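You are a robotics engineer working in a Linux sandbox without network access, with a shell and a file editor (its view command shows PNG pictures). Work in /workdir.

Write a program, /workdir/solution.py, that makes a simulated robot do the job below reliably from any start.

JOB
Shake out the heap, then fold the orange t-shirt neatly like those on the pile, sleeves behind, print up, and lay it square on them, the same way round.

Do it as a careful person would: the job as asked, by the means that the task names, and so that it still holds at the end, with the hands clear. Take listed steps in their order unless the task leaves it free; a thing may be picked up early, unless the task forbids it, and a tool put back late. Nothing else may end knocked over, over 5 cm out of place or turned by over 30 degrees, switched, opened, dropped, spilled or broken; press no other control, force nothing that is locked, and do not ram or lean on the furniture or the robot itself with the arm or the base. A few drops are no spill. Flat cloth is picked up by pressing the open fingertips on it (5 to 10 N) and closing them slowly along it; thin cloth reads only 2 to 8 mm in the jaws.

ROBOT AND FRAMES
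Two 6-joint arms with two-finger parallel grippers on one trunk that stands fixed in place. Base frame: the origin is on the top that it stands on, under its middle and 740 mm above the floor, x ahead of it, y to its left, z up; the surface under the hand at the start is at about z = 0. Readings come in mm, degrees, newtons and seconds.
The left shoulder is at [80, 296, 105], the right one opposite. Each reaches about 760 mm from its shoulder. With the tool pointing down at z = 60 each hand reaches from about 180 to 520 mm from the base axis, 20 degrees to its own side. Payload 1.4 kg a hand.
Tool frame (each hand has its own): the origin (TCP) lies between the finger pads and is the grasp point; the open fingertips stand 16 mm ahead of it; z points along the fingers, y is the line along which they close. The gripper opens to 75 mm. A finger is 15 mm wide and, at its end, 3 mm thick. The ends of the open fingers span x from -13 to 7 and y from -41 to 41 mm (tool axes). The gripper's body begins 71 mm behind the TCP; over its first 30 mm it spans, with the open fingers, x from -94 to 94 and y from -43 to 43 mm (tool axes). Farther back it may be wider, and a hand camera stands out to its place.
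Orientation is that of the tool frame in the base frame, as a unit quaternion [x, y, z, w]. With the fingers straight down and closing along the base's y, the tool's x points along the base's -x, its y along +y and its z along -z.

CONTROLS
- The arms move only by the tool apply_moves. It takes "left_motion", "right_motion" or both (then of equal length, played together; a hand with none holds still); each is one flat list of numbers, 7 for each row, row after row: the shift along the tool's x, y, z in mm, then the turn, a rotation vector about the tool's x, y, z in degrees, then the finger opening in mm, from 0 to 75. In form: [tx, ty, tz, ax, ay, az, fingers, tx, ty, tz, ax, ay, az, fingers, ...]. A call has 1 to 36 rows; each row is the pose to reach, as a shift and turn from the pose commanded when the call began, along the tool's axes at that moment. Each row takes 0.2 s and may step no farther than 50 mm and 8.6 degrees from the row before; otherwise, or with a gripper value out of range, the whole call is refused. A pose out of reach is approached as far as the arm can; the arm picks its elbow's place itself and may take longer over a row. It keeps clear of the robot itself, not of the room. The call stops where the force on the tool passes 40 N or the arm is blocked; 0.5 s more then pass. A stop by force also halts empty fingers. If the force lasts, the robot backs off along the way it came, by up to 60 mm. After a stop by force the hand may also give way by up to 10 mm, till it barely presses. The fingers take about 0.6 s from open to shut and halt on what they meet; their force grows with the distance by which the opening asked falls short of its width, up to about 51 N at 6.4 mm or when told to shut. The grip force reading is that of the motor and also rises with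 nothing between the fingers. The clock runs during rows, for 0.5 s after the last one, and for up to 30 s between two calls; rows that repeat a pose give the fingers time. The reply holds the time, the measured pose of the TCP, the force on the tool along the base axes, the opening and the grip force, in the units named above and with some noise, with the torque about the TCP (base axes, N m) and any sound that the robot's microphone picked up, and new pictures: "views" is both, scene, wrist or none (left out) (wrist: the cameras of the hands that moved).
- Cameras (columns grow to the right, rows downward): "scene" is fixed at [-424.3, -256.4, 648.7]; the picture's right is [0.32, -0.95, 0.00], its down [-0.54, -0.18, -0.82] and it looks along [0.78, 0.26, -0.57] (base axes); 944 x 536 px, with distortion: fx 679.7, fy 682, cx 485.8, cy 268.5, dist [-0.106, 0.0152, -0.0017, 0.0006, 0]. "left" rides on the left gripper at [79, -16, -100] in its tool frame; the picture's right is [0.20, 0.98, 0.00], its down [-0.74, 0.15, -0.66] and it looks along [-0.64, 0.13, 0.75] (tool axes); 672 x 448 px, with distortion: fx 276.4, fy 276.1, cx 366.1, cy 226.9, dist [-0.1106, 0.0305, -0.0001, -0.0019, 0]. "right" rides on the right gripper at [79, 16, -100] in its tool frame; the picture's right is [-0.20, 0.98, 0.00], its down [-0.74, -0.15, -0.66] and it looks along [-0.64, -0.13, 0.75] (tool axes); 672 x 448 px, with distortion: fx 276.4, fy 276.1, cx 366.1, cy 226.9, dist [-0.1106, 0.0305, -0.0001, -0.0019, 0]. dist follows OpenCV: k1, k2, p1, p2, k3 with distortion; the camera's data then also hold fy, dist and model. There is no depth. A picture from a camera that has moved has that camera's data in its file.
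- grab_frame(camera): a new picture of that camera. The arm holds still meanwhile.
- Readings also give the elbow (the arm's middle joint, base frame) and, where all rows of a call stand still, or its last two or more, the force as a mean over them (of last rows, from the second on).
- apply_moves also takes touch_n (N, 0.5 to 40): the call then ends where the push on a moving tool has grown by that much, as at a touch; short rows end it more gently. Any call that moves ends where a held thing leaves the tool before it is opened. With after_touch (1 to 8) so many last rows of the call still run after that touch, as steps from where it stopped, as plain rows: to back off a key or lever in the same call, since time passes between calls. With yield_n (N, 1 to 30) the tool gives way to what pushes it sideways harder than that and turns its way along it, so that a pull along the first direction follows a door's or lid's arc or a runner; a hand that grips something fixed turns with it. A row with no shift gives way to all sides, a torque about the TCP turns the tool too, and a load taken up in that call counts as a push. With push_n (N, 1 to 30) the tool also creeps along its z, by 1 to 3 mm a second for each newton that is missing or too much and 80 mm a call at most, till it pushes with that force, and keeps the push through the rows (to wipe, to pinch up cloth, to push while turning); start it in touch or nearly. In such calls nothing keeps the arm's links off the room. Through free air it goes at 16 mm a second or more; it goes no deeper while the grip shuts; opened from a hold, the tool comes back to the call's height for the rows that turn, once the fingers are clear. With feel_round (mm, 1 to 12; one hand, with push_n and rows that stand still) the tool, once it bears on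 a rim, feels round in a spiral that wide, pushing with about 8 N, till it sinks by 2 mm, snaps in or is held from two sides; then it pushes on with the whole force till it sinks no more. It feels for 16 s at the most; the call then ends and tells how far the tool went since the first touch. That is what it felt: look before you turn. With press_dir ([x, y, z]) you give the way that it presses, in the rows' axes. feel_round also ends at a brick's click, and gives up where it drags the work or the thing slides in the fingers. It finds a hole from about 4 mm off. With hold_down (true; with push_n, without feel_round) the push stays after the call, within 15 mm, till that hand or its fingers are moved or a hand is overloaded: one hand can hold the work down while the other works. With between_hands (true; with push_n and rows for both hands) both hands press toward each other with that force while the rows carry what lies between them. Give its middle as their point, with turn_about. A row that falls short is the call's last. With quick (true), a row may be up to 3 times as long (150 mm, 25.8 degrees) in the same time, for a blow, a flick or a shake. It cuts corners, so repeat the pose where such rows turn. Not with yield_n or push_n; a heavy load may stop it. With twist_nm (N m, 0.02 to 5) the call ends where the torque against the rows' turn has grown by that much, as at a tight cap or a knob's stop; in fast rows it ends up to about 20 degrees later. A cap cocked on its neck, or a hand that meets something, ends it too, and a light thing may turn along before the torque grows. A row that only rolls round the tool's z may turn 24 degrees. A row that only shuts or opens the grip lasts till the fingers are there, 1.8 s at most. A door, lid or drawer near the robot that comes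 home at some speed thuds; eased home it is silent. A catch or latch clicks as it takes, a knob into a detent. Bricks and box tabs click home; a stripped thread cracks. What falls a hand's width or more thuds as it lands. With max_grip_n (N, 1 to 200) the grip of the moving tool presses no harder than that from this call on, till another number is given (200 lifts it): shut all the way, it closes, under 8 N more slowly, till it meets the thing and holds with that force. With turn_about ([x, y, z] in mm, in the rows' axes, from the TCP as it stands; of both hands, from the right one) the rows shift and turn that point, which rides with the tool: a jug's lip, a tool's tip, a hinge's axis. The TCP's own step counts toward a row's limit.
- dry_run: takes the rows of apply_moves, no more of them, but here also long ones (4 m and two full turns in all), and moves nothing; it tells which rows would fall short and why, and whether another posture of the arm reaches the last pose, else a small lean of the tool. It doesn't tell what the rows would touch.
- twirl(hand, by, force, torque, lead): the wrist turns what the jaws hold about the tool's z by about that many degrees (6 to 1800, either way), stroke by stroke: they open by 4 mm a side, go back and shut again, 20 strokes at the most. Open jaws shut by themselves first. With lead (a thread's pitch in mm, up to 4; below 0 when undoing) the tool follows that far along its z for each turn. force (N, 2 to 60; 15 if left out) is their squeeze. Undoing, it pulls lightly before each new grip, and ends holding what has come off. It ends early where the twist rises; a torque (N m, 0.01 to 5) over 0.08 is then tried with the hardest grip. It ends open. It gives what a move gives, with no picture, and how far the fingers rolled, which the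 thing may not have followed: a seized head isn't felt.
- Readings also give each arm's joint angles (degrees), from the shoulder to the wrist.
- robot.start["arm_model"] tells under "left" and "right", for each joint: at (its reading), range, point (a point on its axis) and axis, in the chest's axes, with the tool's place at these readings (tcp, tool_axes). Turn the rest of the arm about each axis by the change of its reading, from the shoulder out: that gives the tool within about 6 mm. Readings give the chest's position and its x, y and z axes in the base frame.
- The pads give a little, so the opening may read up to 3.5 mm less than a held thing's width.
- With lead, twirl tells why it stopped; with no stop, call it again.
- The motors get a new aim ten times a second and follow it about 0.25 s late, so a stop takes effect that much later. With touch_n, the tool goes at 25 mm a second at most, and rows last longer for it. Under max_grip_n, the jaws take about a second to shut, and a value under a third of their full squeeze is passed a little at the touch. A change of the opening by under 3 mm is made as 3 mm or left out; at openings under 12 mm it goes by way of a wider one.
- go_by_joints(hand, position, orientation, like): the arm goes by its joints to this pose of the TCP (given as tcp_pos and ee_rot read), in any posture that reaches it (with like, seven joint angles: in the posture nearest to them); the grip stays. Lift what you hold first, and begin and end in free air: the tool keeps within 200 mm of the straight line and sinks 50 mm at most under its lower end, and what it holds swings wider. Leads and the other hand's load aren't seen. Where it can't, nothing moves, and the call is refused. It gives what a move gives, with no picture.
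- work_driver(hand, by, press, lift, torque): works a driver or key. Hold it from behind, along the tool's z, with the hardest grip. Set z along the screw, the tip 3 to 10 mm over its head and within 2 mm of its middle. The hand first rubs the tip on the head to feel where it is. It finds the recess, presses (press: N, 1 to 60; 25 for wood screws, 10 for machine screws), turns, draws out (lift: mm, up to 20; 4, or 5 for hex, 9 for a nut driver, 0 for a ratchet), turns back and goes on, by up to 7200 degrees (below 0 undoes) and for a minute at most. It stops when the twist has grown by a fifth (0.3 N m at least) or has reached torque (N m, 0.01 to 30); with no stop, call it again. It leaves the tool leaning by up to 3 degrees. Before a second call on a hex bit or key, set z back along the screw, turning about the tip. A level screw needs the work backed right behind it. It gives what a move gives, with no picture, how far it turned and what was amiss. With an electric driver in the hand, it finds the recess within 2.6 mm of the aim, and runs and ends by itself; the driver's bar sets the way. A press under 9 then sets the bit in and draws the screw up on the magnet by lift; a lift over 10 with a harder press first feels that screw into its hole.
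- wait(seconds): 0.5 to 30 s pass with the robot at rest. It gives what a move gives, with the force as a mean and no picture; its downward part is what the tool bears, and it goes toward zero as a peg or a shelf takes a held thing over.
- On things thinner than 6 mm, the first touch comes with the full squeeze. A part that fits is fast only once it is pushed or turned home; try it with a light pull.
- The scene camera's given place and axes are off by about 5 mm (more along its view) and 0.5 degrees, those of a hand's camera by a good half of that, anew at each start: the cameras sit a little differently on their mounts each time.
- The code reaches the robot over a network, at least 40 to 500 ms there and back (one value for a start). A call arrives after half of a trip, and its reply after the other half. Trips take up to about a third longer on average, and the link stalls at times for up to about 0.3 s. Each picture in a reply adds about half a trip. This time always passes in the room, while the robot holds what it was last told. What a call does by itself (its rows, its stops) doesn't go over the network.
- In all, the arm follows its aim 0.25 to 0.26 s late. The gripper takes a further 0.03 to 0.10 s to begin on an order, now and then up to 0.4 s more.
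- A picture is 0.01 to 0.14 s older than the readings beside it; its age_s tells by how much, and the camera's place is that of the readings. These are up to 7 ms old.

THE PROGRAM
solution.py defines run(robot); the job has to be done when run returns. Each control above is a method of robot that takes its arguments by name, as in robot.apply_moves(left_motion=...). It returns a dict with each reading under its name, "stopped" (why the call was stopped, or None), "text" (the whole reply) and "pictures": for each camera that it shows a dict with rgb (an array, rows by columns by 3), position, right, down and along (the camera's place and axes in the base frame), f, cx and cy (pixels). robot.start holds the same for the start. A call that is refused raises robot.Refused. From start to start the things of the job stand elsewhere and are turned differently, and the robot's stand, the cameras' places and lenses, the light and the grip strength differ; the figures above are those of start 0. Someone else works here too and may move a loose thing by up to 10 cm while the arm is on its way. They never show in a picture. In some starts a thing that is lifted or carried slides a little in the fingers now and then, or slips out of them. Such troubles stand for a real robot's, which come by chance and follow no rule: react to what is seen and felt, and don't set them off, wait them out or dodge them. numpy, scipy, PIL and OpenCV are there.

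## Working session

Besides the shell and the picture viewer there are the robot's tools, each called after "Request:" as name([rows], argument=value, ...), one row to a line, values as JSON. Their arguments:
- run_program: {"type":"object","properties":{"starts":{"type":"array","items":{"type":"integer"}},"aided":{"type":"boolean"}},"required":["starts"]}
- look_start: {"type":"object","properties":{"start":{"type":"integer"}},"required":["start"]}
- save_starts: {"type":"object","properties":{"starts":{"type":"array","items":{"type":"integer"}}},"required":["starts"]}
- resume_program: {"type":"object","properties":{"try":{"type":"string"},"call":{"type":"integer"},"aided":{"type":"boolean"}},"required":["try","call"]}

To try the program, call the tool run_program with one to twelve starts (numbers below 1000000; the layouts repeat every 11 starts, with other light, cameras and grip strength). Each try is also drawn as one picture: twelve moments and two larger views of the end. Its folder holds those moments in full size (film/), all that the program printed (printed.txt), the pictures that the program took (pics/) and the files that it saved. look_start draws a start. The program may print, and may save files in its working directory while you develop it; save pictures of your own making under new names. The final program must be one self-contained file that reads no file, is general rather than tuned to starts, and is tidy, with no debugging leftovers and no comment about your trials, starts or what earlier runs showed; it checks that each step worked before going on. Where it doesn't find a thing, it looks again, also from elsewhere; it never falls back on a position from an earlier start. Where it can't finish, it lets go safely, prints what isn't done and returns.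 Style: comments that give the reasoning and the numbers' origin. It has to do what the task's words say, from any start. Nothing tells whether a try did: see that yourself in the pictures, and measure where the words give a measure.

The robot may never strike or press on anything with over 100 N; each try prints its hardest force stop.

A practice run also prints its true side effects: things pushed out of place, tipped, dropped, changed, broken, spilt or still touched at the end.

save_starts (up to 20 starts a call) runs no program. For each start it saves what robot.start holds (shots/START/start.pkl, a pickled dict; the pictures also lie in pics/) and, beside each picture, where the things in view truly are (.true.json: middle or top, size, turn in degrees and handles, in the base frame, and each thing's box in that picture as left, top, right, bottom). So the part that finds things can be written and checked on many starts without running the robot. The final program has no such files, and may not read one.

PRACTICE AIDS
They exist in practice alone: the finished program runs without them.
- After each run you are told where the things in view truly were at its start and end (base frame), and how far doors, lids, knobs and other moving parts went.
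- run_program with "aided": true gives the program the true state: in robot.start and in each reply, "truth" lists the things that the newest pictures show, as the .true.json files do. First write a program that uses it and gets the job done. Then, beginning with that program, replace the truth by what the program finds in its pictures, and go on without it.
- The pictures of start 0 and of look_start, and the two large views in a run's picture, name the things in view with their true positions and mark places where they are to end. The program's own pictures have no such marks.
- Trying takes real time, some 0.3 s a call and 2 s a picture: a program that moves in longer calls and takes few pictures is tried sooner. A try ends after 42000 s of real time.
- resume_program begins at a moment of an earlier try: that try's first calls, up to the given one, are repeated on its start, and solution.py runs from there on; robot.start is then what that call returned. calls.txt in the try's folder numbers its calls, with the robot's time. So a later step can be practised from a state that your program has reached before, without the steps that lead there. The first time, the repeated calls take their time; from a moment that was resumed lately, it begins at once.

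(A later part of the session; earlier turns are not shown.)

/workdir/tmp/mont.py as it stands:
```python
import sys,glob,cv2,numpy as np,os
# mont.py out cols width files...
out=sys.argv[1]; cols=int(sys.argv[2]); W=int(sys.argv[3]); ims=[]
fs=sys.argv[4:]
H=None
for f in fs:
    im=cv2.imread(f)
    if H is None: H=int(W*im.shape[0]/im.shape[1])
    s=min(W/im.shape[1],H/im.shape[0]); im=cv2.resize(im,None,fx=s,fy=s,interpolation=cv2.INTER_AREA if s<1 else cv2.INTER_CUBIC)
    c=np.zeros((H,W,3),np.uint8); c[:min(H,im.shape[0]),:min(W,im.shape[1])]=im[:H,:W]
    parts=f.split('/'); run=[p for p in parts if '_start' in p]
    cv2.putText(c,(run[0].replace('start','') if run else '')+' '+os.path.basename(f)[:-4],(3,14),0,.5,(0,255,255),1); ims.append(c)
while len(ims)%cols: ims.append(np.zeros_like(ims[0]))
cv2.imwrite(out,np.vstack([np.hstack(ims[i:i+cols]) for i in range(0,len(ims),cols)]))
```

```bash
cd /workdir; for d in runs/012_*; do echo $d $(grep -E "variant" $d/log.txt) $(ls $d | grep -E "^[vh][0-9]+_.*jpg" | tr '\n' ' '); done
```

```text
runs/012_start0 variant s h03_ends.jpg h04_hem.jpg h05_fold1.jpg v01_heap.jpg v02_trail1.jpg v03_ends.jpg v04_hem.jpg v05_faceup.jpg
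runs/012_start10 variant s h02_ends.jpg h03_sleeves.jpg h04_corner.jpg h05_corner.jpg h06_corner.jpg v01_heap.jpg v02_ends.jpg v03_sleeves.jpg v04_corner.jpg v05_corner.jpg v06_corner.jpg
runs/012_start11 variant p h03_ends.jpg h04_corner.jpg h05_sleeves.jpg h06_hem.jpg v01_heap.jpg v02_trail1.jpg v03_ends.jpg v04_corner.jpg v05_sleeves.jpg v06_hem.jpg v07_faceup.jpg
runs/012_start13 variant zs h03_ends.jpg h04_sleeves.jpg h05_hem.jpg v01_heap.jpg v02_trail1.jpg v03_ends.jpg v04_sleeves.jpg v05_hem.jpg v06_faceup.jpg
runs/012_start15 variant 1 h03_ends.jpg h04_hem.jpg h05_fold1.jpg h06_fold2.jpg h07_over.jpg h07_packet.jpg h07_placed.jpg h08_end.jpg v01_heap.jpg v02_trail1.jpg v03_ends.jpg v04_hem.jpg v05_faceup.jpg v06_fold1.jpg v07_strip.jpg v08_pile.jpg
runs/012_start2 variant zs h03_ends.jpg h04_corner.jpg h05_hem.jpg h06_fold1.jpg h07_half.jpg h08_over.jpg h08_packet.jpg h08_placed.jpg h09_end.jpg v01_heap.jpg v02_trail1.jpg v03_ends.jpg v04_corner.jpg v05_hem.jpg v06_faceup.jpg v07_strip.jpg v08_packet.jpg v09_pile.jpg
runs/012_start3 variant p h04_corner.jpg h05_corner.jpg h06_corner.jpg h07_corner.jpg v01_heap.jpg v02_trail1.jpg v03_hem.jpg v04_corner.jpg v05_corner.jpg v06_corner.jpg v07_corner.jpg
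runs/012_start5 variant s h03_ends.jpg h04_hem.jpg h05_fold1.jpg v01_heap.jpg v02_trail1.jpg v03_ends.jpg v04_hem.jpg v05_faceup.jpg v06_fold1.jpg
runs/012_start6 variant z1 h02_ends.jpg h03_corner.jpg h04_corner.jpg h05_sleeves.jpg h06_hem.jpg h07_fold1.jpg h08_over.jpg h08_packet.jpg h08_placed.jpg h09_end.jpg v01_heap.jpg v02_ends.jpg v03_corner.jpg v04_corner.jpg v05_sleeves.jpg v06_hem.jpg v07_faceup.jpg v08_strip.jpg v09_pile.jpg
runs/012_start7 variant s h03_ends.jpg h04_corner.jpg h05_hem.jpg h06_fold1.jpg h07_fold2.jpg h08_half.jpg h09_over.jpg h09_packet.jpg h09_placed.jpg h10_end.jpg v01_heap.jpg v02_trail1.jpg v03_ends.jpg v04_corner.jpg v05_hem.jpg v06_faceup.jpg v07_fold1.jpg v08_strip.jpg v09_packet.jpg v10_pile.jpg
runs/012_start8 variant zp h03_ends.jpg h04_sleeves.jpg h05_hem.jpg h06_fold1.jpg h07_half.jpg h08_over.jpg h08_packet.jpg h08_placed.jpg h09_end.jpg v01_heap.jpg v02_trail1.jpg v03_ends.jpg v04_sleeves.jpg v05_hem.jpg v06_faceup.jpg v07_strip.jpg v08_packet.jpg v09_pile.jpg
runs/012_start9 variant 1 h02_ends.jpg h03_corner.jpg h04_corner.jpg h05_hem.jpg v01_heap.jpg v02_ends.jpg v03_corner.jpg v04_corner.jpg v05_hem.jpg v06_faceup.jpg
```

```bash
cd /workdir; R=runs/012_start; python3 tmp/mont.py tmp/m.jpg 4 480 ${R}15/v06_fold1.jpg ${R}15/v07_strip.jpg ${R}15/v08_pile.jpg ${R}6/v09_pile.jpg ${R}7/v07_fold1.jpg ${R}7/v08_strip.jpg ${R}7/v09_packet.jpg ${R}7/v10_pile.jpg ${R}2/v07_strip.jpg ${R}2/v08_packet.jpg ${R}2/v09_pile.jpg ${R}6/v08_strip.jpg ${R}8/v07_strip.jpg ${R}8/v08_packet.jpg ${R}8/v09_pile.jpg; R=runs/016_start; python3 tmp/mont.py tmp/m2.jpg 4 480 ${R}{0,3,8,9,13}/v*_packet.jpg ${R}{0,3,8,9,13}/v*_end.jpg
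```

```text
(no output)
```

View /workdir/tmp/m.jpg

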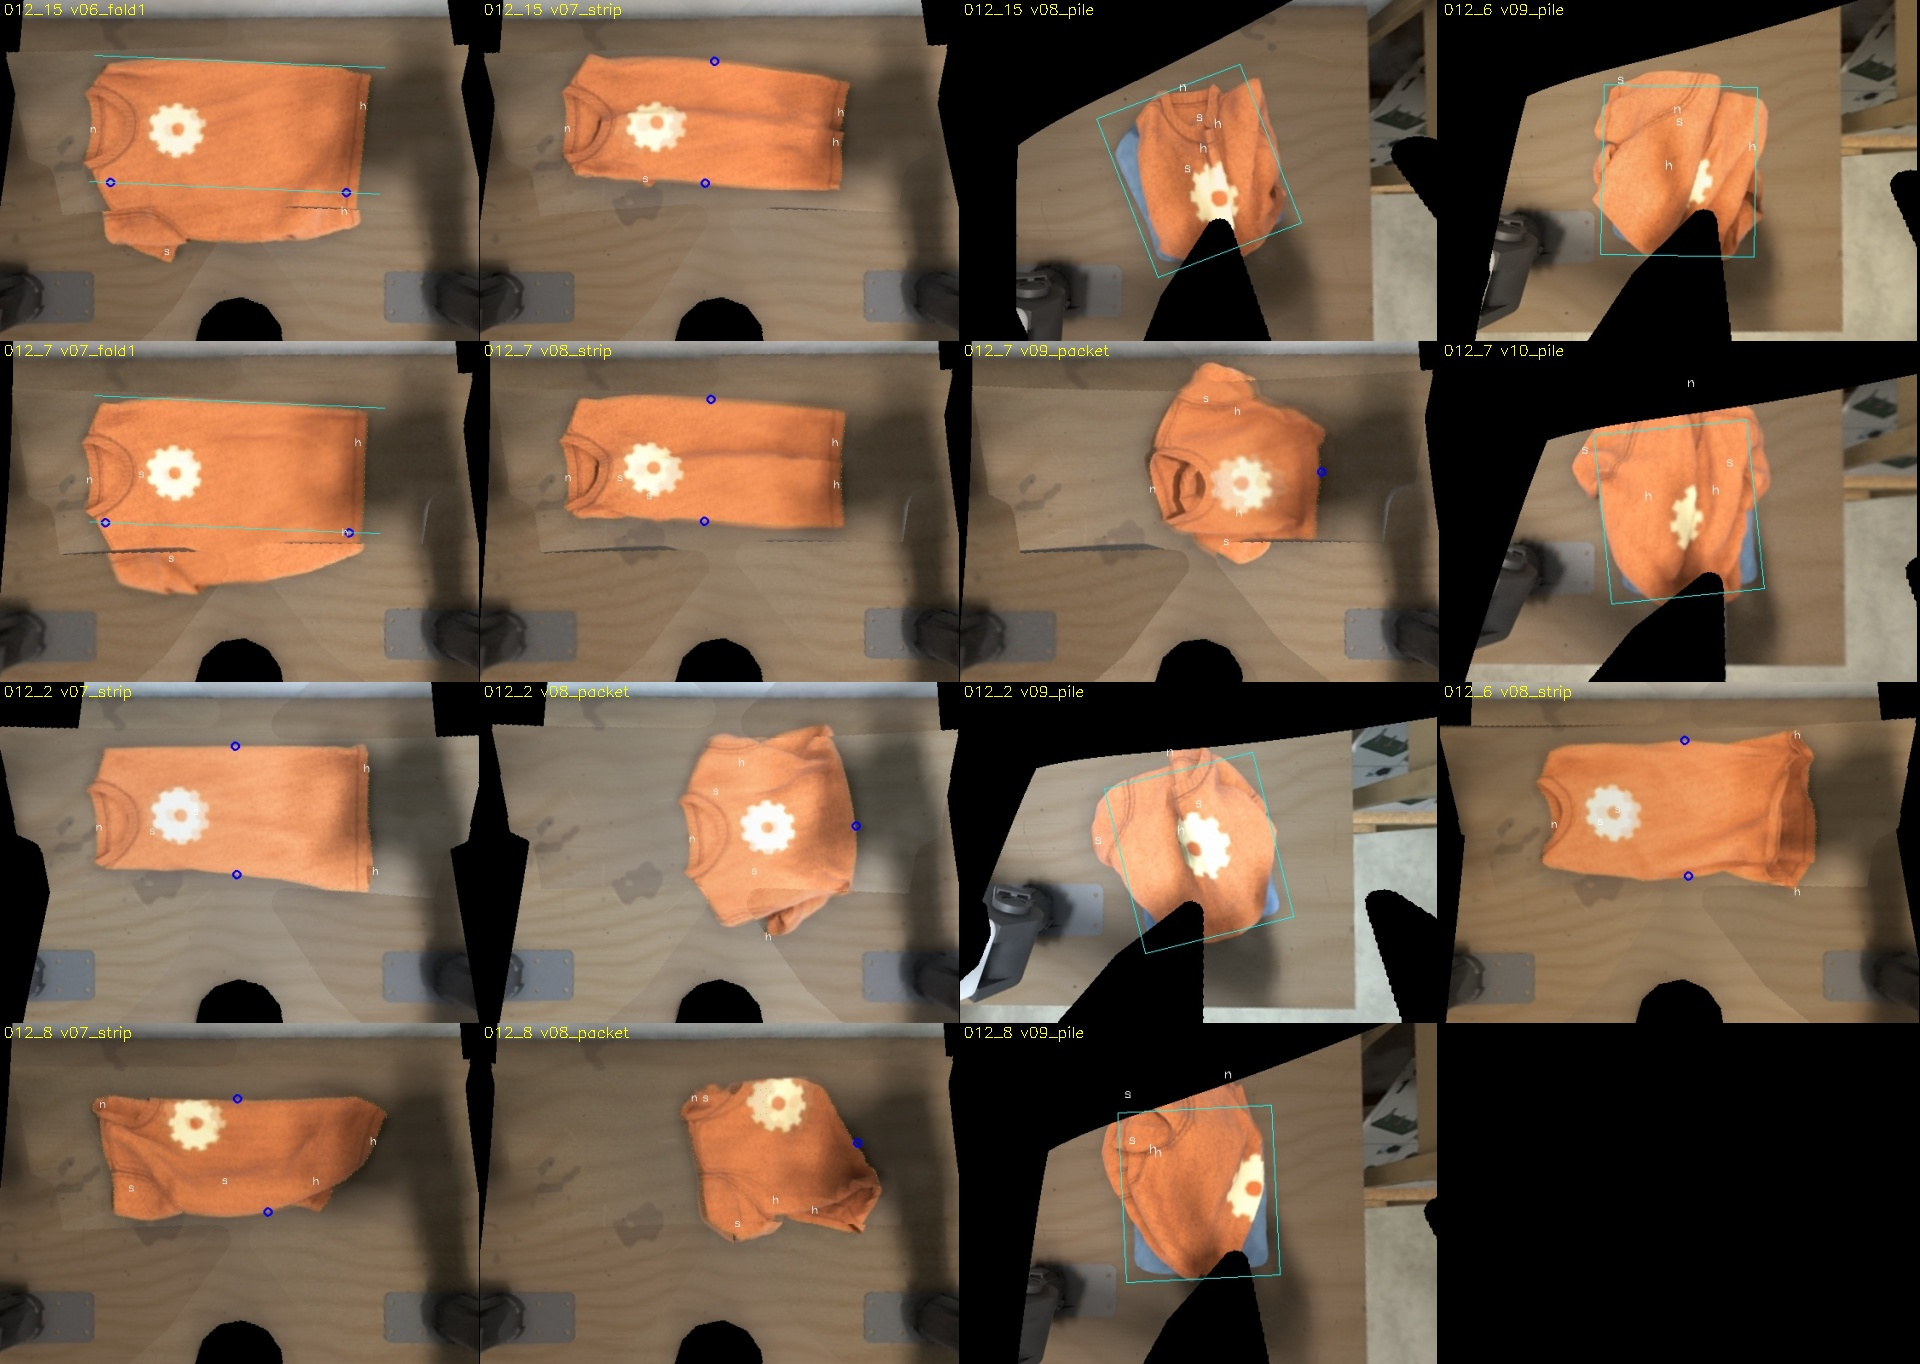

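View /workdir/tmp/m2.jpg

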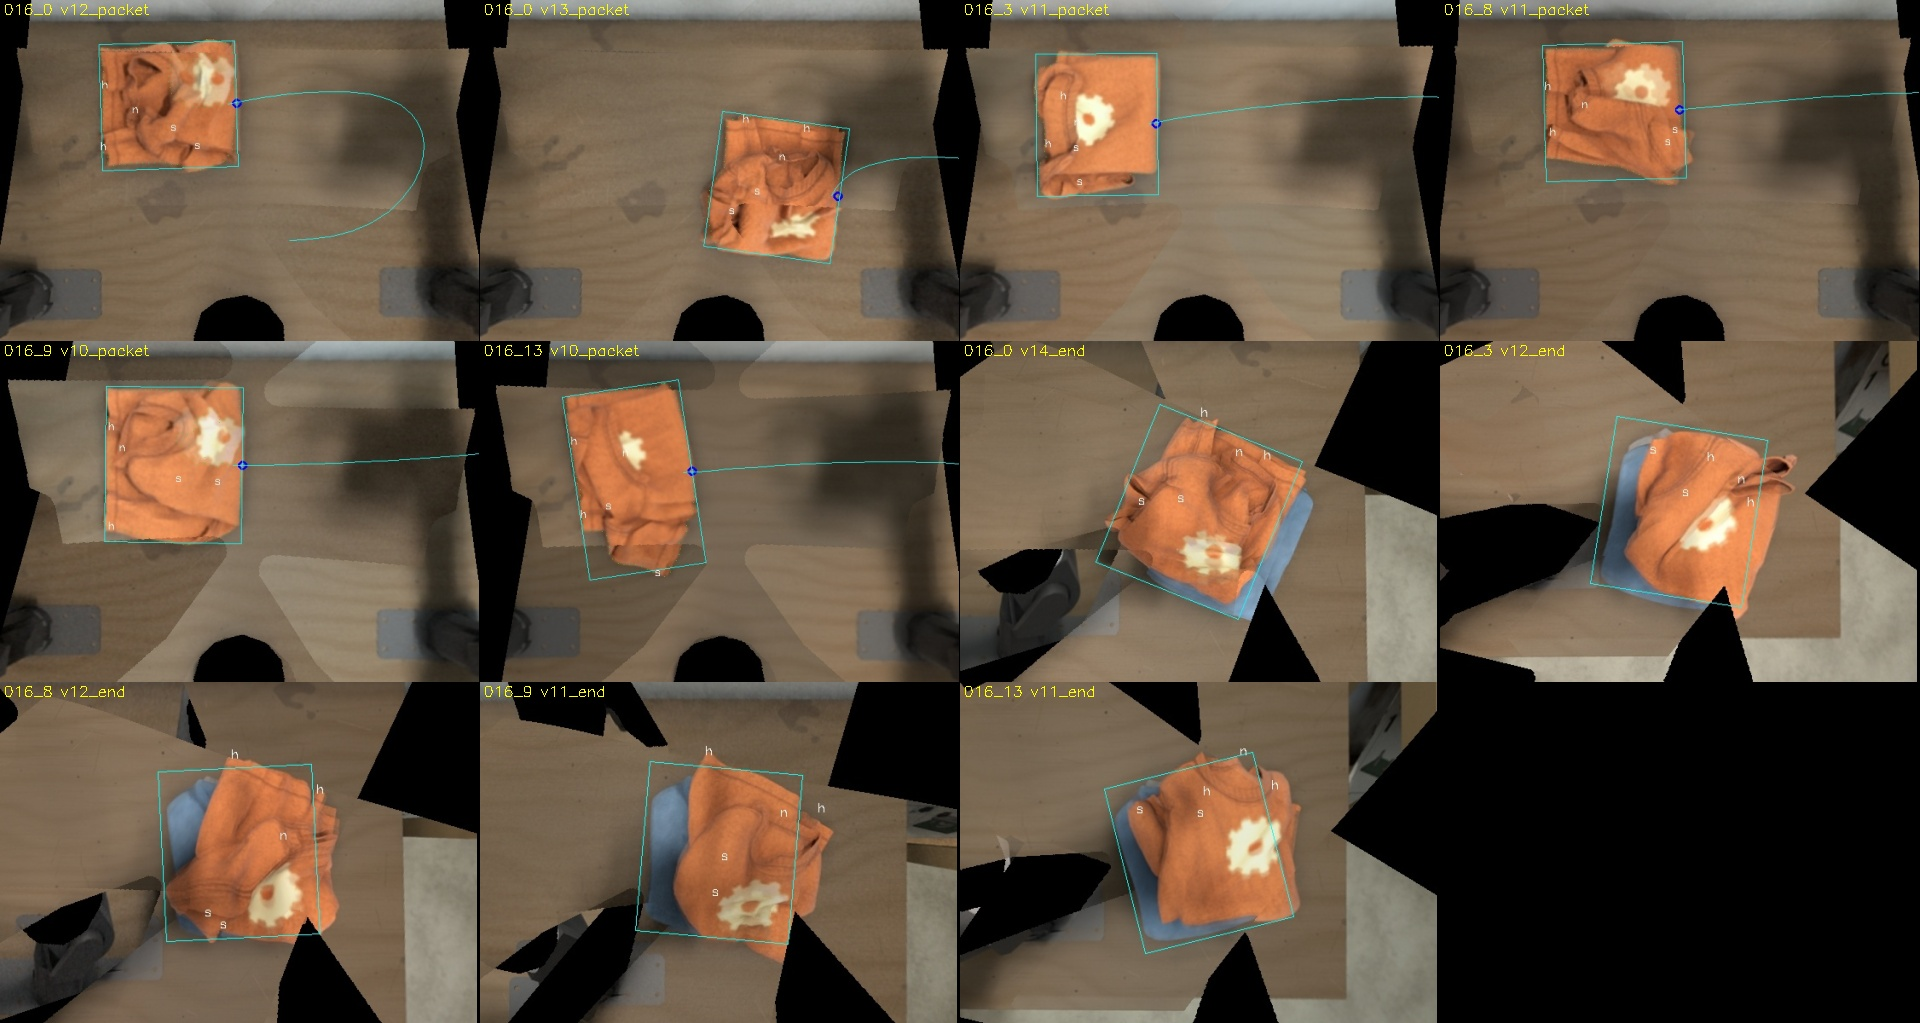

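```bash
cd /workdir; tail -5 runs/003_start0/log.txt | cut -c1-150; echo; tail -4 runs/009_start0/log.txt | cut -c1-150; echo; sed -n '/view 8 side-83/,$p' runs/016_start3/log.txt | cut -c1-190
```

```text
#2 go_by 0 rows t=1.7 wall=3 
#3 apply 5 rows t=3.4 wall=5  | l [224. 305. 240.] F[0. 0. 2.] o75.0 g0 | r [ 284. -218.  181.] F[-0.  0. -1.] o75.0 g0
{'stopped': None, 'text': 'every row is in reach', 'every row is in reach': '', 'truth': [{'name': 'small orange t-shirt', 'centre': [188.0, -86.0, 22
{'stopped': None, 'text': 'every row is in reach', 'every row is in reach': '', 'truth': [{'name': 'small orange t-shirt', 'centre': [188.0, -86.0, 22

  view 8 side-83 call 98 area 91456 unseen 0
cost 7.609715971988398e-09
#99 apply 24 rows t=237.6 wall=3711  | l [198. 151.  77.] F[ 2. -1.  1.] o35.9 g0 | r [ 216. -183.   78.] F[ 1. -0.  1.] o37.4 g0
#100 apply 4 rows t=239.6 wall=3739  | l [198. 151.  18.] F[ 0. -1.  9.] o35.9 g0 | r [ 216. -183.   18.] F[-1. -0.  7.] o34.3 g0
#101 apply 8 rows t=241.8 wall=3796  | l [199. 152.  18.] F[-0.  0.  7.] o2.7 g20 | r [ 222. -182.   17.] F[-0.  0.  6.] o3.5 g51
#102 apply 10 rows t=244.7 wall=3853  | l [253. 158. 339.] F[ 0. -1.  2.] o2.7 g19 | r [ 255. -159.  336.] F[-0. -0. -2.] o3.5 g51
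#103 apply 1 rows t=246.4 wall=3891  | l [254. 180. 339.] F[-1. -3. -0.] o2.7 g19 | r [ 256. -181.  338.] F[1. 2. 2.] o3.5 g51
#104 apply 1 rows t=247.4 wall=3911  | l [254. 174. 339.] F[-1.  0. -1.] o2.7 g19 | r [ 256. -176.  337.] F[0. 1. 2.] o3.5 g51
span 339.9786167634353
#105 apply 4 rows t=248.8 wall=3937  | l [255. 176. 338.] F[ 0. -0. -1.] o2.7 g18 | r [ 255. -177.  336.] F[0. 1. 0.] o3.5 g51
#106 apply 24 rows t=254.6 wall=4054  | l [384. 169.  24.] F[0. 1. 1.] o2.7 g18 | r [ 385. -170.   24.] F[-2. -2.  1.] o3.1 g51
#107 apply 5 rows t=256.3 wall=4081  | l [382. 171.  90.] F[-0.  1. -2.] o29.6 g0 | r [ 385. -172.   91.] F[-1. -1. -1.] o29.6 g0
#108 apply 26 rows t=262.2 wall=4093  | l [260. 127. 314.] F[ 1. -1.  1.] o73.7 g0 | r [ 260. -127.  314.] F[-0. -0. -1.] o74.9 g0
#109 wait 0 rows t=263.3 wall=4094 
#110   truth {'top_z': 31.0, 'own_corners': [[189.0, 183.0, 2.0], [337.0, 175.0, 7.0], [299.0, -125.0, 7.0], [239.0, -87.0, 7.0]], 'lies_open': 0.69, 'neck': [322.0, -187.0, 2.0]}
#111   truth {'top_z': 31.0, 'own_corners': [[189.0, 183.0, 2.0], [337.0, 175.0, 7.0], [299.0, -125.0, 7.0], [239.0, -87.0, 7.0]], 'lies_open': 0.69, 'neck': [322.0, -187.0, 2.0]}
strip half 82 length 393 misfit 1.5 [223. 230. 223. 224. 224.]
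cost 57.26674191935756
  view 9 fold1 call 111 area 84556 unseen 0
#112 apply 28 rows t=270.7 wall=4109  | l [185. 170.  76.] F[-0. -0. -0.] o31.6 g0 | r [195. -82.  76.] F[1. 2. 2.] o29.6 g0
#113 apply 4 rows t=272.1 wall=4120  | l [185. 167.  18.] F[-1.  1. 11.] o31.6 g0 | r [195. -81.  19.] F[-1. -1.  9.] o29.6 g0
#114 apply 8 rows t=274.4 wall=4158  | l [197. 167.  19.] F[-2. -2.  8.] o2.7 g35 | r [205. -74.  20.] F[-2. -1.  5.] o4.7 g43
flaps {'left': np.float64(28.995928157106675), 'right': np.float64(36.93239110416641)}
#115 apply 4 rows t=275.8 wall=4186  | l [229. 169.  48.] F[-0. -0. -1.] o2.7 g35 | r [244. -69.  57.] F[-1. -1. -1.] o4.7 g43
#116   truth {'top_z': 56.0, 'own_corners': [[227.0, 181.0, 30.0], [330.0, 174.0, 7.0], [297.0, -123.0, 8.0], [264.0, -87.0, 16.0]], 'lies_open': 0.56, 'neck': [319.0, -184.0, 2.0]}
#117 apply 4 rows t=277.4 wall=4209  | l [262. 170.  35.] F[-0.  1. -1.] o2.7 g34 | r [282. -66.  37.] F[-3. -2.  0.] o4.7 g43
#118 apply 5 rows t=279.1 wall=4232  | l [290. 168.  89.] F[ 1. -0.  0.] o27.7 g0 | r [310. -66.  90.] F[1. 1. 1.] o28.5 g0
#119 apply 27 rows t=285.2 wall=4249  | l [260. 128. 314.] F[ 1. -0.  1.] o72.9 g0 | r [ 260. -128.  315.] F[ 1. -0.  1.] o73.3 g0
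#120 wait 0 rows t=286.3 wall=4250 
#121   truth {'top_z': 43.0, 'own_corners': [[259.0, 183.0, 15.0], [330.0, 174.0, 7.0], [298.0, -123.0, 7.0], [269.0, -85.0, 9.0]], 'lies_open': 0.5, 'neck': [319.0, -184.0, 2.0]}
#122   truth {'top_z': 43.0, 'own_corners': [[259.0, 183.0, 15.0], [330.0, 174.0, 7.0], [298.0, -123.0, 7.0], [269.0, -85.0, 9.0]], 'lies_open': 0.5, 'neck': [319.0, -184.0, 2.0]}
strip half 89 length 387 misfit 1.5 [169. 150. 152. 159. 162.]
cost 150.383904981366
  view 10 strip call 122 area 59936 unseen 0
#123 apply 20 rows t=293.7 wall=4267  | l [ 384. -154.   67.] F[-0.  0.  0.] o34.7 g0 | r [ 261. -164.   78.] F[-1. -0. -0.] o35.5 g0
#124 apply 4 rows t=295.1 wall=4281  | l [ 388. -162.   21.] F[-0. -0.  4.] o34.7 g0 | r [ 264. -163.   19.] F[-0. -1.  4.] o35.5 g0
#125 apply 8 rows t=297.9 wall=4328  | l [ 385. -160.   22.] F[-1.  1.  2.] o3.5 g52 | r [ 269. -161.   19.] F[-0.  0.  3.] o3.5 g18
#126 apply 11 rows t=300.8 wall=4383  | l [372.  20. 106.] F[ 0. -1.  0.] o3.5 g51 | r [259.  -5. 111.] F[-0. -1. -1.] o3.5 g17
#127   truth {'top_z': 125.0, 'own_corners': [[266.0, 186.0, 15.0], [337.0, 172.0, 7.0], [272.0, 27.0, 78.0], [241.0, 12.0, 69.0]], 'lies_open': 0.3, 'neck': [310.0, -4.0, 86.0]}
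#128 apply 11 rows t=303.9 wall=4440  | l [364. 197.  35.] F[-1. -1.  1.] o3.5 g51 | r [254. 162.  42.] F[2. 2. 1.] o3.5 g17
#129 apply 5 rows t=305.6 wall=4470  | l [365. 228.  85.] F[ 0. -1.  0.] o28.5 g0 | r [250. 192.  92.] F[-1. -2. -2.] o28.5 g0
#130 apply 20 rows t=310.5 wall=4492  | l [262. 129. 314.] F[ 0. -1.  0.] o74.9 g0 | r [ 259. -127.  314.] F[ 1. -0.  1.] o74.9 g0
#131 wait 0 rows t=311.6 wall=4494 
#132   truth {'top_z': 62.0, 'own_corners': [[272.0, 210.0, 9.0], [338.0, 189.0, 5.0], [267.0, 171.0, 20.0], [220.0, 166.0, 26.0]], 'lies_open': 0.26, 'neck': [302.0, 170.0, 29.0]}
#133   truth {'top_z': 62.0, 'own_corners': [[272.0, 210.0, 9.0], [338.0, 189.0, 5.0], [267.0, 171.0, 20.0], [220.0, 166.0, 26.0]], 'lies_open': 0.26, 'neck': [302.0, 170.0, 29.0]}
packet [299.  141.6] 90.56660401749245 [166.8 195.4] fill 0.90
#134   truth {'top_z': 62.0, 'own_corners': [[272.0, 210.0, 9.0], [338.0, 189.0, 5.0], [267.0, 171.0, 20.0], [220.0, 166.0, 26.0]], 'lies_open': 0.26, 'neck': [302.0, 170.0, 29.0]}
tow plan cost 285 lead 180
  view 11 packet call 134 area 29400 unseen 0
#135 apply 14 rows t=315.9 wall=4507  | l [233. 304. 242.] F[ 0. -0.  0.] o62.0 g0 | r [302.  51. 105.] F[ 1. -1.  1.] o62.0 g0
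#136 apply 5 rows t=317.5 wall=4510  | r [301.  52.  34.] F[ 1. -2.  4.] o62.0 g0
#137 apply 4 rows t=318.9 wall=4522  | r [302.  77.  34.] F[-1. -3.  2.] o62.0 g0
#138 apply 8 rows t=321.1 wall=4560  | r [301.  66.  14.] F[-0.  1.  1.] o4.3 g13
grip at 65 planned 71
#139 apply 36 rows t=329.4 wall=4694  | r [ 288. -536.   84.] F[ 1. -1. -0.] o4.3 g12
#140 apply 36 rows t=337.3 wall=4845  | r [ 108. -551.   83.] F[ 1.  2. -0.] o4.3 g12
#141 apply 8 rows t=339.6 wall=4890  | r [ 100. -548.   79.] F[1. 0. 0.] o4.3 g13
#142   truth {'top_z': 91.0, 'own_corners': [[224.0, -570.0, 27.0], [177.0, -620.0, 13.0], [186.0, -557.0, 62.0], [212.0, -502.0, 42.0]], 'lies_open': 0.23, 'neck': [205.0, -614.0, 34.0]}
#143 apply 7 rows t=341.7 wall=4935  | r [  54. -488.   73.] F[-1. -2. -0.] o4.3 g13
tip [  50.1 -496.9   57. ] wanted [  50.1 -496.9   57. ]
#144 apply 10 rows t=344.3 wall=4965  | r [  21. -473.  190.] F[-0. -2.  0.] o26.5 g0
#145 apply 25 rows t=350.1 wall=4975  | l [232. 305. 242.] F[ 0. -1.  1.] o74.1 g0 | r [ 102. -452.  201.] F[ 0.  0. -1.] o73.3 g0
#146 wait 0 rows t=351.2 wall=4977 
#147   truth {'top_z': 104.0, 'own_corners': [[178.0, -543.0, 55.0], [125.0, -590.0, 47.0], [137.0, -514.0, 67.0], [187.0, -476.0, 51.0]], 'lies_open': 0.25, 'neck': [152.0, -579.0, 61.0]}
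#148 apply 36 rows t=359.4 wall=4992  | l [232. 305. 242.] F[ 0. -1. -0.] o74.1 g0 | r [ 120. -456.  209.] F[ 1.  0. -2.] o73.3 g0
#149 wait 0 rows t=360.4 wall=4995 
#150   truth {'top_z': 104.0, 'own_corners': [[178.0, -543.0, 55.0], [125.0, -590.0, 47.0], [137.0, -514.0, 67.0], [187.0, -476.0, 51.0]], 'lies_open': 0.25, 'neck': [152.0, -579.0, 61.0]}
#151   truth {'top_z': 104.0, 'own_corners': [[178.0, -543.0, 55.0], [125.0, -590.0, 47.0], [137.0, -514.0, 67.0], [187.0, -476.0, 51.0]], 'lies_open': 0.25, 'neck': [152.0, -579.0, 61.0]}
  view 12 end call 151 area 0 unseen 0tail: cannot open 'runs/003_start0/log.txt' for reading: No such file or directory
```

```bash
cd /workdir; for s in 15 7; do sed -n '/faceup/,$p' runs/012_start$s/log.txt | grep -v truth | cut -c1-190; echo; done; ls dev/state
```

```text
  view 5 faceup call 55 area 92716 unseen 0.00 pale 2156
cost 56.044999389401696
#56 apply 24 rows t=140.8 wall=1737  | l [119. 101.  20.] F[0. 1. 8.] o35.6 g0 | r [400.  94.  26.] F[-0.  0.  6.] o35.8 g0
#57 apply 8 rows t=143.2 wall=1794  | l [119.  97.  20.] F[ 1. -1.  6.] o3.5 g13 | r [398.  90.  26.] F[ 0. -1.  1.] o2.1 g15
#58 apply 16 rows t=147.2 wall=1870  | l [261. 140. 347.] F[ 1. -1. -2.] o3.2 g12 | r [ 262. -137.  353.] F[-0.  0. -2.] o2.0 g13
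#59 apply 2 rows t=149.8 wall=1918  | l [263. 180. 349.] F[-0. -1.  1.] o3.2 g12 | r [ 260. -180.  357.] F[-0.  2. -0.] o2.0 g14
#60 apply 1 rows t=150.7 wall=1931  | l [263. 176. 348.] F[-1.  0. -1.] o3.2 g12 | r [ 260. -176.  355.] F[ 1.  1. -1.] o2.0 g14
span 345.27913300091615
#61 apply 4 rows t=152.2 wall=1955  | l [262. 175. 347.] F[-0. -1. -1.] o3.2 g12 | r [ 260. -176.  353.] F[ 0.  1. -2.] o2.0 g14
#63 apply 19 rows t=157.1 wall=2052  | l [367. 172.  27.] F[-1.  1.  1.] o3.2 g12 | r [ 364. -164.   27.] F[-2.  1.  0.] o2.0 g14
#64 apply 5 rows t=158.8 wall=2076  | l [367. 175.  95.] F[-2.  0. -1.] o30.3 g0 | r [ 367. -167.   93.] F[ 0. -0. -1.] o30.0 g0
#65 apply 26 rows t=164.8 wall=2088  | l [260. 128. 315.] F[-0. -0.  0.] o73.3 g0 | r [ 261. -128.  314.] F[-0.  1. -1.] o73.1 g0
  view 6 fold1 call 67 area 91424 unseen 0.00 pale 4036
cost 1.7042324884189533e-10
#68 apply 28 rows t=171.9 wall=2119  | l [221. 180.  18.] F[ 0. -1.  8.] o35.8 g0 | r [ 204. -148.   19.] F[-0.  0. 10.] o35.1 g0
#69 apply 8 rows t=174.3 wall=2169  | l [220. 180.  18.] F[-0. -0.  8.] o3.6 g13 | r [ 204. -148.   19.] F[-1. -0.  7.] o2.9 g7
#70 apply 9 rows t=176.8 wall=2219  | l [340. 174. 144.] F[-1.  1. -0.] o3.6 g12 | r [ 325. -159.  143.] F[-1. -0.  1.] o2.9 g6
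#72 apply 6 rows t=178.9 wall=2260  | l [234. 181.  30.] F[ 1. -0.  2.] o3.6 g12 | r [ 218. -152.   29.] F[1. 0. 0.] o2.9 g6
#73 apply 5 rows t=180.7 wall=2288  | l [231. 182.  98.] F[-0.  1. -2.] o30.0 g0 | r [ 218. -152.   95.] F[-1. -2. -2.] o29.9 g0
#74 apply 26 rows t=186.7 wall=2301  | l [259. 128. 313.] F[-0. -1. -1.] o75.0 g0 | r [ 260. -128.  312.] F[-1.  0. -0.] o72.9 g0
strip length 392.9118436541859 width 167.99999999983243
  view 7 strip call 76 area 62340 unseen 0.00 pale 3292
#77 apply 18 rows t=192.1 wall=2329  | l [231. 304. 242.] F[-0.  0.  1.] o75.0 g0 | r [301.  17.  23.] F[1. 1. 8.] o69.9 g0
#78 apply 8 rows t=194.9 wall=2398  | r [299.  18.  24.] F[1. 1. 4.] o6.2 g36
#79 apply 13 rows t=198.2 wall=2472  | r [276.   6. 258.] F[-0.  0. -1.] o6.2 g36
#81 apply 14 rows t=202.0 wall=2539  | l [260. 130. 315.] F[-1.  0. -1.] o75.0 g0
#83 apply 22 rows t=207.4 wall=2648  | r [ 295. -460.  244.] F[ 0. -0. -0.] o5.5 g58
#85 apply 18 rows t=212.1 wall=2780  | r [ 126. -529.   71.] F[ 1. -1.  3.] o5.3 g58
#87 apply 9 rows t=214.9 wall=2848  | r [  88. -538.  190.] F[ 0.  2. -0.] o24.1 g0
#88 apply 11 rows t=217.8 wall=2859  | r [ 169. -506.  272.] F[-0.  1. -1.] o75.0 g0
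  view 8 pile call 89 area 0 unseen 0.00 pale 0

  view 6 faceup call 66 area 89576 unseen 0.00 pale 2180
cost 35.89105975335044
#67 apply 24 rows t=189.3 wall=2481  | l [111.  84.  20.] F[0. 2. 7.] o36.3 g0 | r [388.  94.  21.] F[1. 1. 4.] o35.3 g1
#68 apply 8 rows t=191.9 wall=2533  | l [110.  83.  20.] F[0. 1. 7.] o3.6 g10 | r [387.  94.  21.] F[-2. -4.  0.] o2.5 g7
#69 apply 17 rows t=196.4 wall=2607  | l [259. 136. 349.] F[-0. -0. -0.] o3.6 g9 | r [ 265. -133.  345.] F[-0.  0. -2.] o2.4 g7
#70 apply 2 rows t=199.2 wall=2648  | l [260. 178. 352.] F[-1. -1. -1.] o3.6 g9 | r [ 265. -179.  350.] F[1. 1. 1.] o2.4 g7
#71 apply 1 rows t=200.3 wall=2665  | l [259. 174. 353.] F[ 1. -0.  1.] o3.6 g9 | r [ 263. -174.  350.] F[-1.  1. -0.] o2.4 g7
span 346.53481152998694
#72 apply 4 rows t=202.1 wall=2694  | l [260. 175. 352.] F[ 0. -1.  0.] o3.6 g9 | r [ 263. -174.  350.] F[ 0.  1. -1.] o2.4 g7
#74 apply 20 rows t=208.0 wall=2795  | l [364. 173.  26.] F[-2.  0. -0.] o3.5 g9 | r [ 366. -165.   23.] F[-0. -0.  2.] o2.4 g7
#75 apply 5 rows t=210.0 wall=2832  | l [365. 175.  92.] F[-0. -0. -1.] o30.1 g0 | r [ 368. -166.   88.] F[-2. -1. -1.] o30.2 g0
#76 apply 26 rows t=216.2 wall=2846  | l [261. 128. 315.] F[-0.  0.  0.] o75.0 g0 | r [ 261. -127.  314.] F[-0.  0. -0.] o75.0 g0
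  view 7 fold1 call 78 area 90524 unseen 0.00 pale 3016
cost 1.9148883474369368e-10
#79 apply 29 rows t=225.1 wall=2884  | l [221. 185.  18.] F[ 0. -1.  7.] o35.8 g0 | r [ 207. -154.   20.] F[ 0.  0. 10.] o35.0 g1
#80 apply 8 rows t=227.7 wall=2930  | l [223. 185.  18.] F[-1. -1.  7.] o3.6 g22 | r [ 204. -156.   20.] F[-1.  0.  7.] o2.7 g12
#81 apply 9 rows t=230.4 wall=2977  | l [342. 182. 143.] F[-0.  0.  0.] o3.6 g22 | r [ 327. -161.  141.] F[-0. -0. -1.] o2.5 g10
#83 apply 6 rows t=233.1 wall=3015  | l [233. 187.  29.] F[ 1. -1.  0.] o3.6 g21 | r [ 220. -158.   28.] F[-0.  1. -0.] o2.5 g10
#84 apply 5 rows t=235.0 wall=3034  | l [231. 188.  95.] F[-1.  1. -1.] o30.2 g0 | r [ 219. -159.   94.] F[-0.  0. -2.] o30.5 g0
#85 apply 26 rows t=241.3 wall=3045  | l [261. 128. 313.] F[ 0. -0. -0.] o75.0 g0 | r [ 260. -128.  313.] F[ 0. -0. -0.] o75.0 g0
strip length 395.2988701566008 width 167.9999999998322
  view 8 strip call 87 area 62604 unseen 0.00 pale 3548
cost 264.15434723470236
#88 apply 33 rows t=250.8 wall=3074  | l [377.  12.  24.] F[ 0. -0.  5.] o40.7 g0 | r [238.  16.  17.] F[-1. -2.  6.] o39.3 g0
#89 apply 8 rows t=253.5 wall=3118  | l [374.  13.  23.] F[-1.  1. -0.] o2.0 g57 | r [238.  12.  19.] F[2. 0. 1.] o2.7 g57
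#90 apply 11 rows t=256.7 wall=3164  | l [360.  67. 230.] F[-2.  1. -2.] o2.0 g56 | r [222.  54. 224.] F[-0.  0. -1.] o2.7 g57
#92 apply 12 rows t=260.9 wall=3230  | l [ 354. -127.   32.] F[-3.  3.  1.] o2.0 g57 | r [ 214. -128.   33.] F[ 0. -1.  2.] o2.7 g57
#93 apply 5 rows t=262.9 wall=3259  | l [ 355. -128.   93.] F[-2.  1. -1.] o30.2 g0 | r [ 209. -132.   99.] F[-1. -1. -2.] o29.8 g0
#94 apply 29 rows t=269.8 wall=3272  | l [261. 128. 316.] F[ 1.  1. -0.] o73.2 g0 | r [ 261. -128.  313.] F[ 0. -1. -1.] o72.9 g0
  view 9 packet call 96 area 46316 unseen 0.00 pale 3736
#97 apply 19 rows t=276.2 wall=3286  | l [231. 306. 242.] F[ 0. -1.  0.] o73.2 g0 | r [ 289. -172.   35.] F[-1. -1.  4.] o56.1 g0
#98 apply 4 rows t=277.9 wall=3295  | r [ 296. -141.   35.] F[ 0. -4.  3.] o56.1 g0
#99 apply 8 rows t=280.4 wall=3329  | r [ 291. -151.   16.] F[-0.  1.  3.] o2.4 g54
#100 apply 18 rows t=285.0 wall=3395  | r [273. -42. 260.] F[0. 1. 1.] o2.4 g55
#102 apply 14 rows t=289.4 wall=3480  | l [260. 129. 315.] F[-0. -0. -1.] o73.2 g0
#104 apply 24 rows t=295.7 wall=3586  | r [ 233. -490.  252.] F[0. 0. 0.] o2.4 g54
#106 apply 19 rows t=301.1 wall=3674  | r [  44. -516.   66.] F[ 2. -0.  0.] o2.4 g55
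#108 apply 10 rows t=304.7 wall=3727  | r [  11. -512.  190.] F[ 0. -0. -1.] o23.7 g0
#109 apply 11 rows t=307.8 wall=3733  | r [  93. -531.  271.] F[-0.  0. -1.] o74.8 g0
  view 10 pile call 110 area 0 unseen 0.00 pale 0

0.pkl
10.pkl
11.pkl
13.pkl
15.pkl
2.pkl
3.pkl
5.pkl
6.pkl
7.pkl
8.pkl
9.pkl
```

```bash
cd /workdir; for d in runs/004_start0 runs/011_start0 runs/010_start0 runs/008_start0; do echo $d; grep -E "^#" $d/log.txt | grep -v truth | sed -n 8,20p | cut -c1-120; done; ls -la runs/003_start0 | head -20; cat runs/003_start0/printed.txt | head -30 | cut -c1-200
```

```text
runs/004_start0
runs/011_start0
#8 apply 5 rows t=13.9 wall=28  | r [ 298. -243.  125.] F[ 0.  0. -0.] o40.3 g0
#9 apply 5 rows t=15.6 wall=32  | r [ 298. -244.  134.] F[-1. -0. -1.] o0.0 g39
#10 apply 5 rows t=17.2 wall=35  | r [ 298. -244.  125.] F[ 1. -0.  1.] o39.8 g0
#11 apply 5 rows t=18.9 wall=39  | r [ 299. -243.  140.] F[ 2. -0.  1.] o0.0 g38
#12 apply 5 rows t=20.6 wall=42  | r [ 298. -243.  125.] F[-0.  0.  1.] o40.0 g0
#13 wait 0 rows t=21.8 wall=44 
#14 go_by 0 rows t=22.7 wall=46 
#15 apply 3 rows t=23.9 wall=50  | r [ 278. -319.  180.] F[-1.  1. -1.] o40.0 g0
#16 apply 7 rows t=26.0 wall=54  | l [260.  49. 106.] F[ 0. -0.  1.] o40.3 g0
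#17 apply 1 rows t=32.0 wall=72  | r [ 278. -319.  180.] F[-0.  1.  0.] o40.0 g0
#18 apply 4 rows t=33.5 wall=75  | l [311.  88. 106.] F[-2.  2. -1.] o40.3 g0
#19 apply 1 rows t=39.4 wall=92  | r [ 278. -319.  180.] F[ 1.  0. -0.] o40.0 g0
#20 apply 8 rows t=41.9 wall=96  | l [303.  40. 136.] F[-1.  2. -1.] o40.3 g0
runs/010_start0
#15 apply 14 rows t=36.4 wall=355  | r [250.  67. 510.] F[-0. -1. -0.] o5.0 g7
#16 apply 6 rows t=39.6 wall=421  | r [250.  65. 512.] F[ 0. -1. -2.] o5.0 g7
#17 apply 19 rows t=44.1 wall=592  | r [ 253. -215.   40.] F[0. 0. 1.] o5.0 g6
#18 apply 6 rows t=46.6 wall=667  | r [ 252. -217.  106.] F[ 0. -0.  0.] o30.0 g0
#19 apply 18 rows t=50.9 wall=685  | l [256. 129. 312.] F[-1.  1. -1.] o75.0 g0 | r [ 255. -129.  312.] F[ 1.  0. -0.] o
#22 apply 24 rows t=57.5 wall=719  | l [198. 125.  19.] F[0. 0. 8.] o39.8 g0 | r [ 223. -305.  240.] F[0. 1. 0.] o72.5 g
#23 apply 10 rows t=61.0 wall=823  | l [201. 126.  19.] F[0. 0. 8.] o4.5 g51
#24 apply 15 rows t=64.7 wall=925  | l [240. -66. 525.] F[-0.  1. -2.] o4.5 g51
#25 apply 6 rows t=68.7 wall=1011  | l [239. -67. 527.] F[ 0. -0. -0.] o4.5 g51
#26 apply 18 rows t=73.1 wall=1084  | l [253. 213.  39.] F[-1. -1.  1.] o4.2 g51
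#27 apply 6 rows t=75.6 wall=1117  | l [250. 214. 104.] F[-0.  0. -1.] o30.5 g0
#28 apply 18 rows t=79.9 wall=1123  | l [255. 128. 312.] F[-1. -0. -1.] o75.0 g0 | r [ 255. -130.  313.] F[-1. -0.  0.] 
#31 apply 27 rows t=87.7 wall=1154  | l [261. 224.  17.] F[-0. -1.  4.] o38.9 g0 | r [ 227. -172.   18.] F[-0. -0.  7.] 
runs/008_start0
#15 apply 19 rows t=37.2 wall=425  | r [254.  65. 512.] F[ 0. -0. -2.] o6.2 g10
#16 apply 6 rows t=40.5 wall=484  | r [252.  68. 510.] F[-0. -0. -1.] o6.2 g10
#17 apply 19 rows t=45.0 wall=552  | r [ 253. -214.   40.] F[-1.  0.  1.] o6.2 g10
#18 apply 6 rows t=46.9 wall=578  | r [ 252. -217.  106.] F[-0.  1. -0.] o29.7 g0
#19 apply 18 rows t=51.3 wall=586  | l [254. 130. 312.] F[ 1. -1. -1.] o75.0 g0 | r [ 255. -129.  312.] F[-0.  0. -0.] o
#22 apply 32 rows t=59.5 wall=610  | l [332.  20.  20.] F[-1.  0.  7.] o39.2 g1 | r [ 223. -304.  239.] F[ 0. -0. -1.] o
#23 apply 10 rows t=67.5 wall=722  | l [334.  19.  21.] F[-0.  1.  4.] o4.5 g7
#24 apply 22 rows t=72.7 wall=800  | l [241. -67. 523.] F[ 1. -2.  1.] o4.5 g7
#25 apply 6 rows t=76.2 wall=844  | l [238. -68. 532.] F[ 0. -1.  1.] o4.5 g7
#26 apply 19 rows t=80.7 wall=907  | l [251. 213.  38.] F[ 1. -2.  1.] o4.5 g7
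#27 apply 6 rows t=87.4 wall=984  | l [250. 214. 105.] F[-1.  1. -2.] o30.5 g0
#28 apply 18 rows t=91.8 wall=992  | l [254. 128. 313.] F[-0. -0. -1.] o74.8 g0 | r [ 254. -129.  312.] F[ 0.  0. -1.] o
#31 apply 28 rows t=99.2 wall=1014  | l [266. 217.  18.] F[-0. -1.  4.] o39.8 g0 | r [ 252. -192.   18.] F[-1.  2.  8.] 
total 1064
drwxr-xr-x  4 agent agent    4096 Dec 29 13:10 .
drwxr-xr-x 86 agent agent    4096 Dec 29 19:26 ..
-rw-r--r--  1 agent agent     330 Jan  1  1970 calls.txt
drwxr-xr-x  2 agent agent    4096 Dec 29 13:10 film
-rw-r--r--  1 agent agent 1050231 Jan  1  1970 film.png
drwxr-xr-x  2 agent agent    4096 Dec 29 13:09 pics
-rw-r--r--  1 agent agent    7200 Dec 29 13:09 printed.txt
-rw-r--r--  1 agent agent    6255 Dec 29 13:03 solution.py
/workdir/runs/003_start0 ['.link', 'solution.py', 'printed.txt', 'pics'] True
[start] t=0.0 wall=0 stop=None 
    l p=[298.8, 243.2, 119.6] err=[0. 0. 0.] F=[-0.2, 0.7, -0.9] op=75.0 gf=0.1 q=[ 11   4 102  75  90  11] 
    r p=[297.9, -243.5, 124.1] err=[0. 0. 0.] F=[0.2, 0.5, -0.3] op=75.0 gf=0.0 q=[ 11   5 100  77  90  11]
[{'name': 'small orange t-shirt', 'centre': [188.0, -86.0, 22.0], 'corners': [[133.0, 11.0, 36.0], [89.0, -73.0, 2.0], [211.0, -202.0, 6.0], [287.0, -25.0, 21.0]], 'top_z': 56.0, 'own_corners': [[276.
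[view] t=6.0 wall=10 stop=None 
    l p=[255.5, -0.3, 347.3] err=[ 1.7  1.1 -1.8] F=[1.6, -0.1, 0.5] op=75.0 gf=0.1 q=[ 36   2  68  85  54 114] 
    r p=[184.7, -512.8, 275.6] err=[ 0.3 -0.4 -0.2] F=[1.9, 0.8, -1.5] op=75.0 gf=0.0 q=[-91 -30 109  77  55 115]
time: 6.0
left_tcp_pos: [255.5, -0.3, 347.3]
left_ee_rot: [-0.539, 0.76, -0.272, -0.238]
left_ft_force: [1.6, -0.1, 0.5]
left_moment: [0.02, -0.02, -0.05]
left_opening: 75.0
left_grip_force: 0.1
left_joint angles: [35.7, 2.3, 0.0, 67.8, 85.4, 54.2, 114.4]
left_elbow: [84.9, 282.1, 369.0]
right_tcp_pos: [184.7, -512.8, 275.6]
right_ee_rot: [0.924, -0.147, 0.327, 0.135]
right_ft_force: [1.9, 0.8, -1.5]
right_moment: [-0.05, 0.03, -0.02]
right_opening: 75.0
right_grip_force: 0.0
right_joint angles: [-90.6, -29.9, 0.0, 108.9, 76.8, 55.4, 115.1]
right_elbow: [61.0, -188.1, 334.1]
left joints allow a turn about the tool's z of: [30.0, 0.0]
right joints allow a turn about the tool's z of: [0.0, -250.0]
chest position: [-0.1, -0.1, 105.1]
chest axes: [[1.0, 0.0, 0.0], [0.0, 1.0, 0.0], [0.0, 0.0, 1.0]]
   truth  {'centre': [188.0, -86.0, 22.0], 'top_z': 56.0, 'own_corners': [[276.0, -80.0, 2.0], [216.0, -10.0, 10.0], [134.0, 6.0, 15.0], [207.0, -190.0, 1.0]], 'lies_open': 0.23, 'neck': [96.0, -26.0,grep: runs/004_start0/log.txt: No such file or directory
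```

```bash
cd /workdir; head -12 runs/016_start3/calls.txt | cut -c1-200; tail -5 runs/016_start3/calls.txt | cut -c1-200; cat runs/016_start3/printed.txt; ls runs/016_start3/film runs/016_start3/pics | head -40
```

```text
1 1.3 s go_by_joints
2 2.1 s go_by_joints
3 5.5 s apply_moves
4 5.6 s grab_frame
5 5.7 s grab_frame
6 10.4 s apply_moves
7 10.4 s grab_frame
8 10.6 s grab_frame
9 13.4 s apply_moves
10 13.5 s grab_frame
11 13.6 s grab_frame
12 13.7 s grab_frame
147 351.2 s grab_frame
148 359.4 s apply_moves
149 360.4 s wait
150 360.5 s grab_frame
151 360.6 s grab_frame
runs/016_start3/film:
00_0s.png
01_21s.png
02_43s.png
03_69s.png
04_95s.png
05_125s.png
06_149s.png
07_185s.png
08_242s.png
09_294s.png
10_329s.png
11_361s.png

runs/016_start3/pics:
000_left.json
000_left.png
000_right.json
000_right.png
000_scene.json
000_scene.png
005_left.json
005_left.png
006_right.json
006_right.png
008_left.json
008_left.png
009_right.json
009_right.png
012_left.json
012_left.png
013_right.json
013_right.png
014_scene.json
014_scene.png
028_left.json
028_left.png
029_right.json
029_right.png
043_left.json
```

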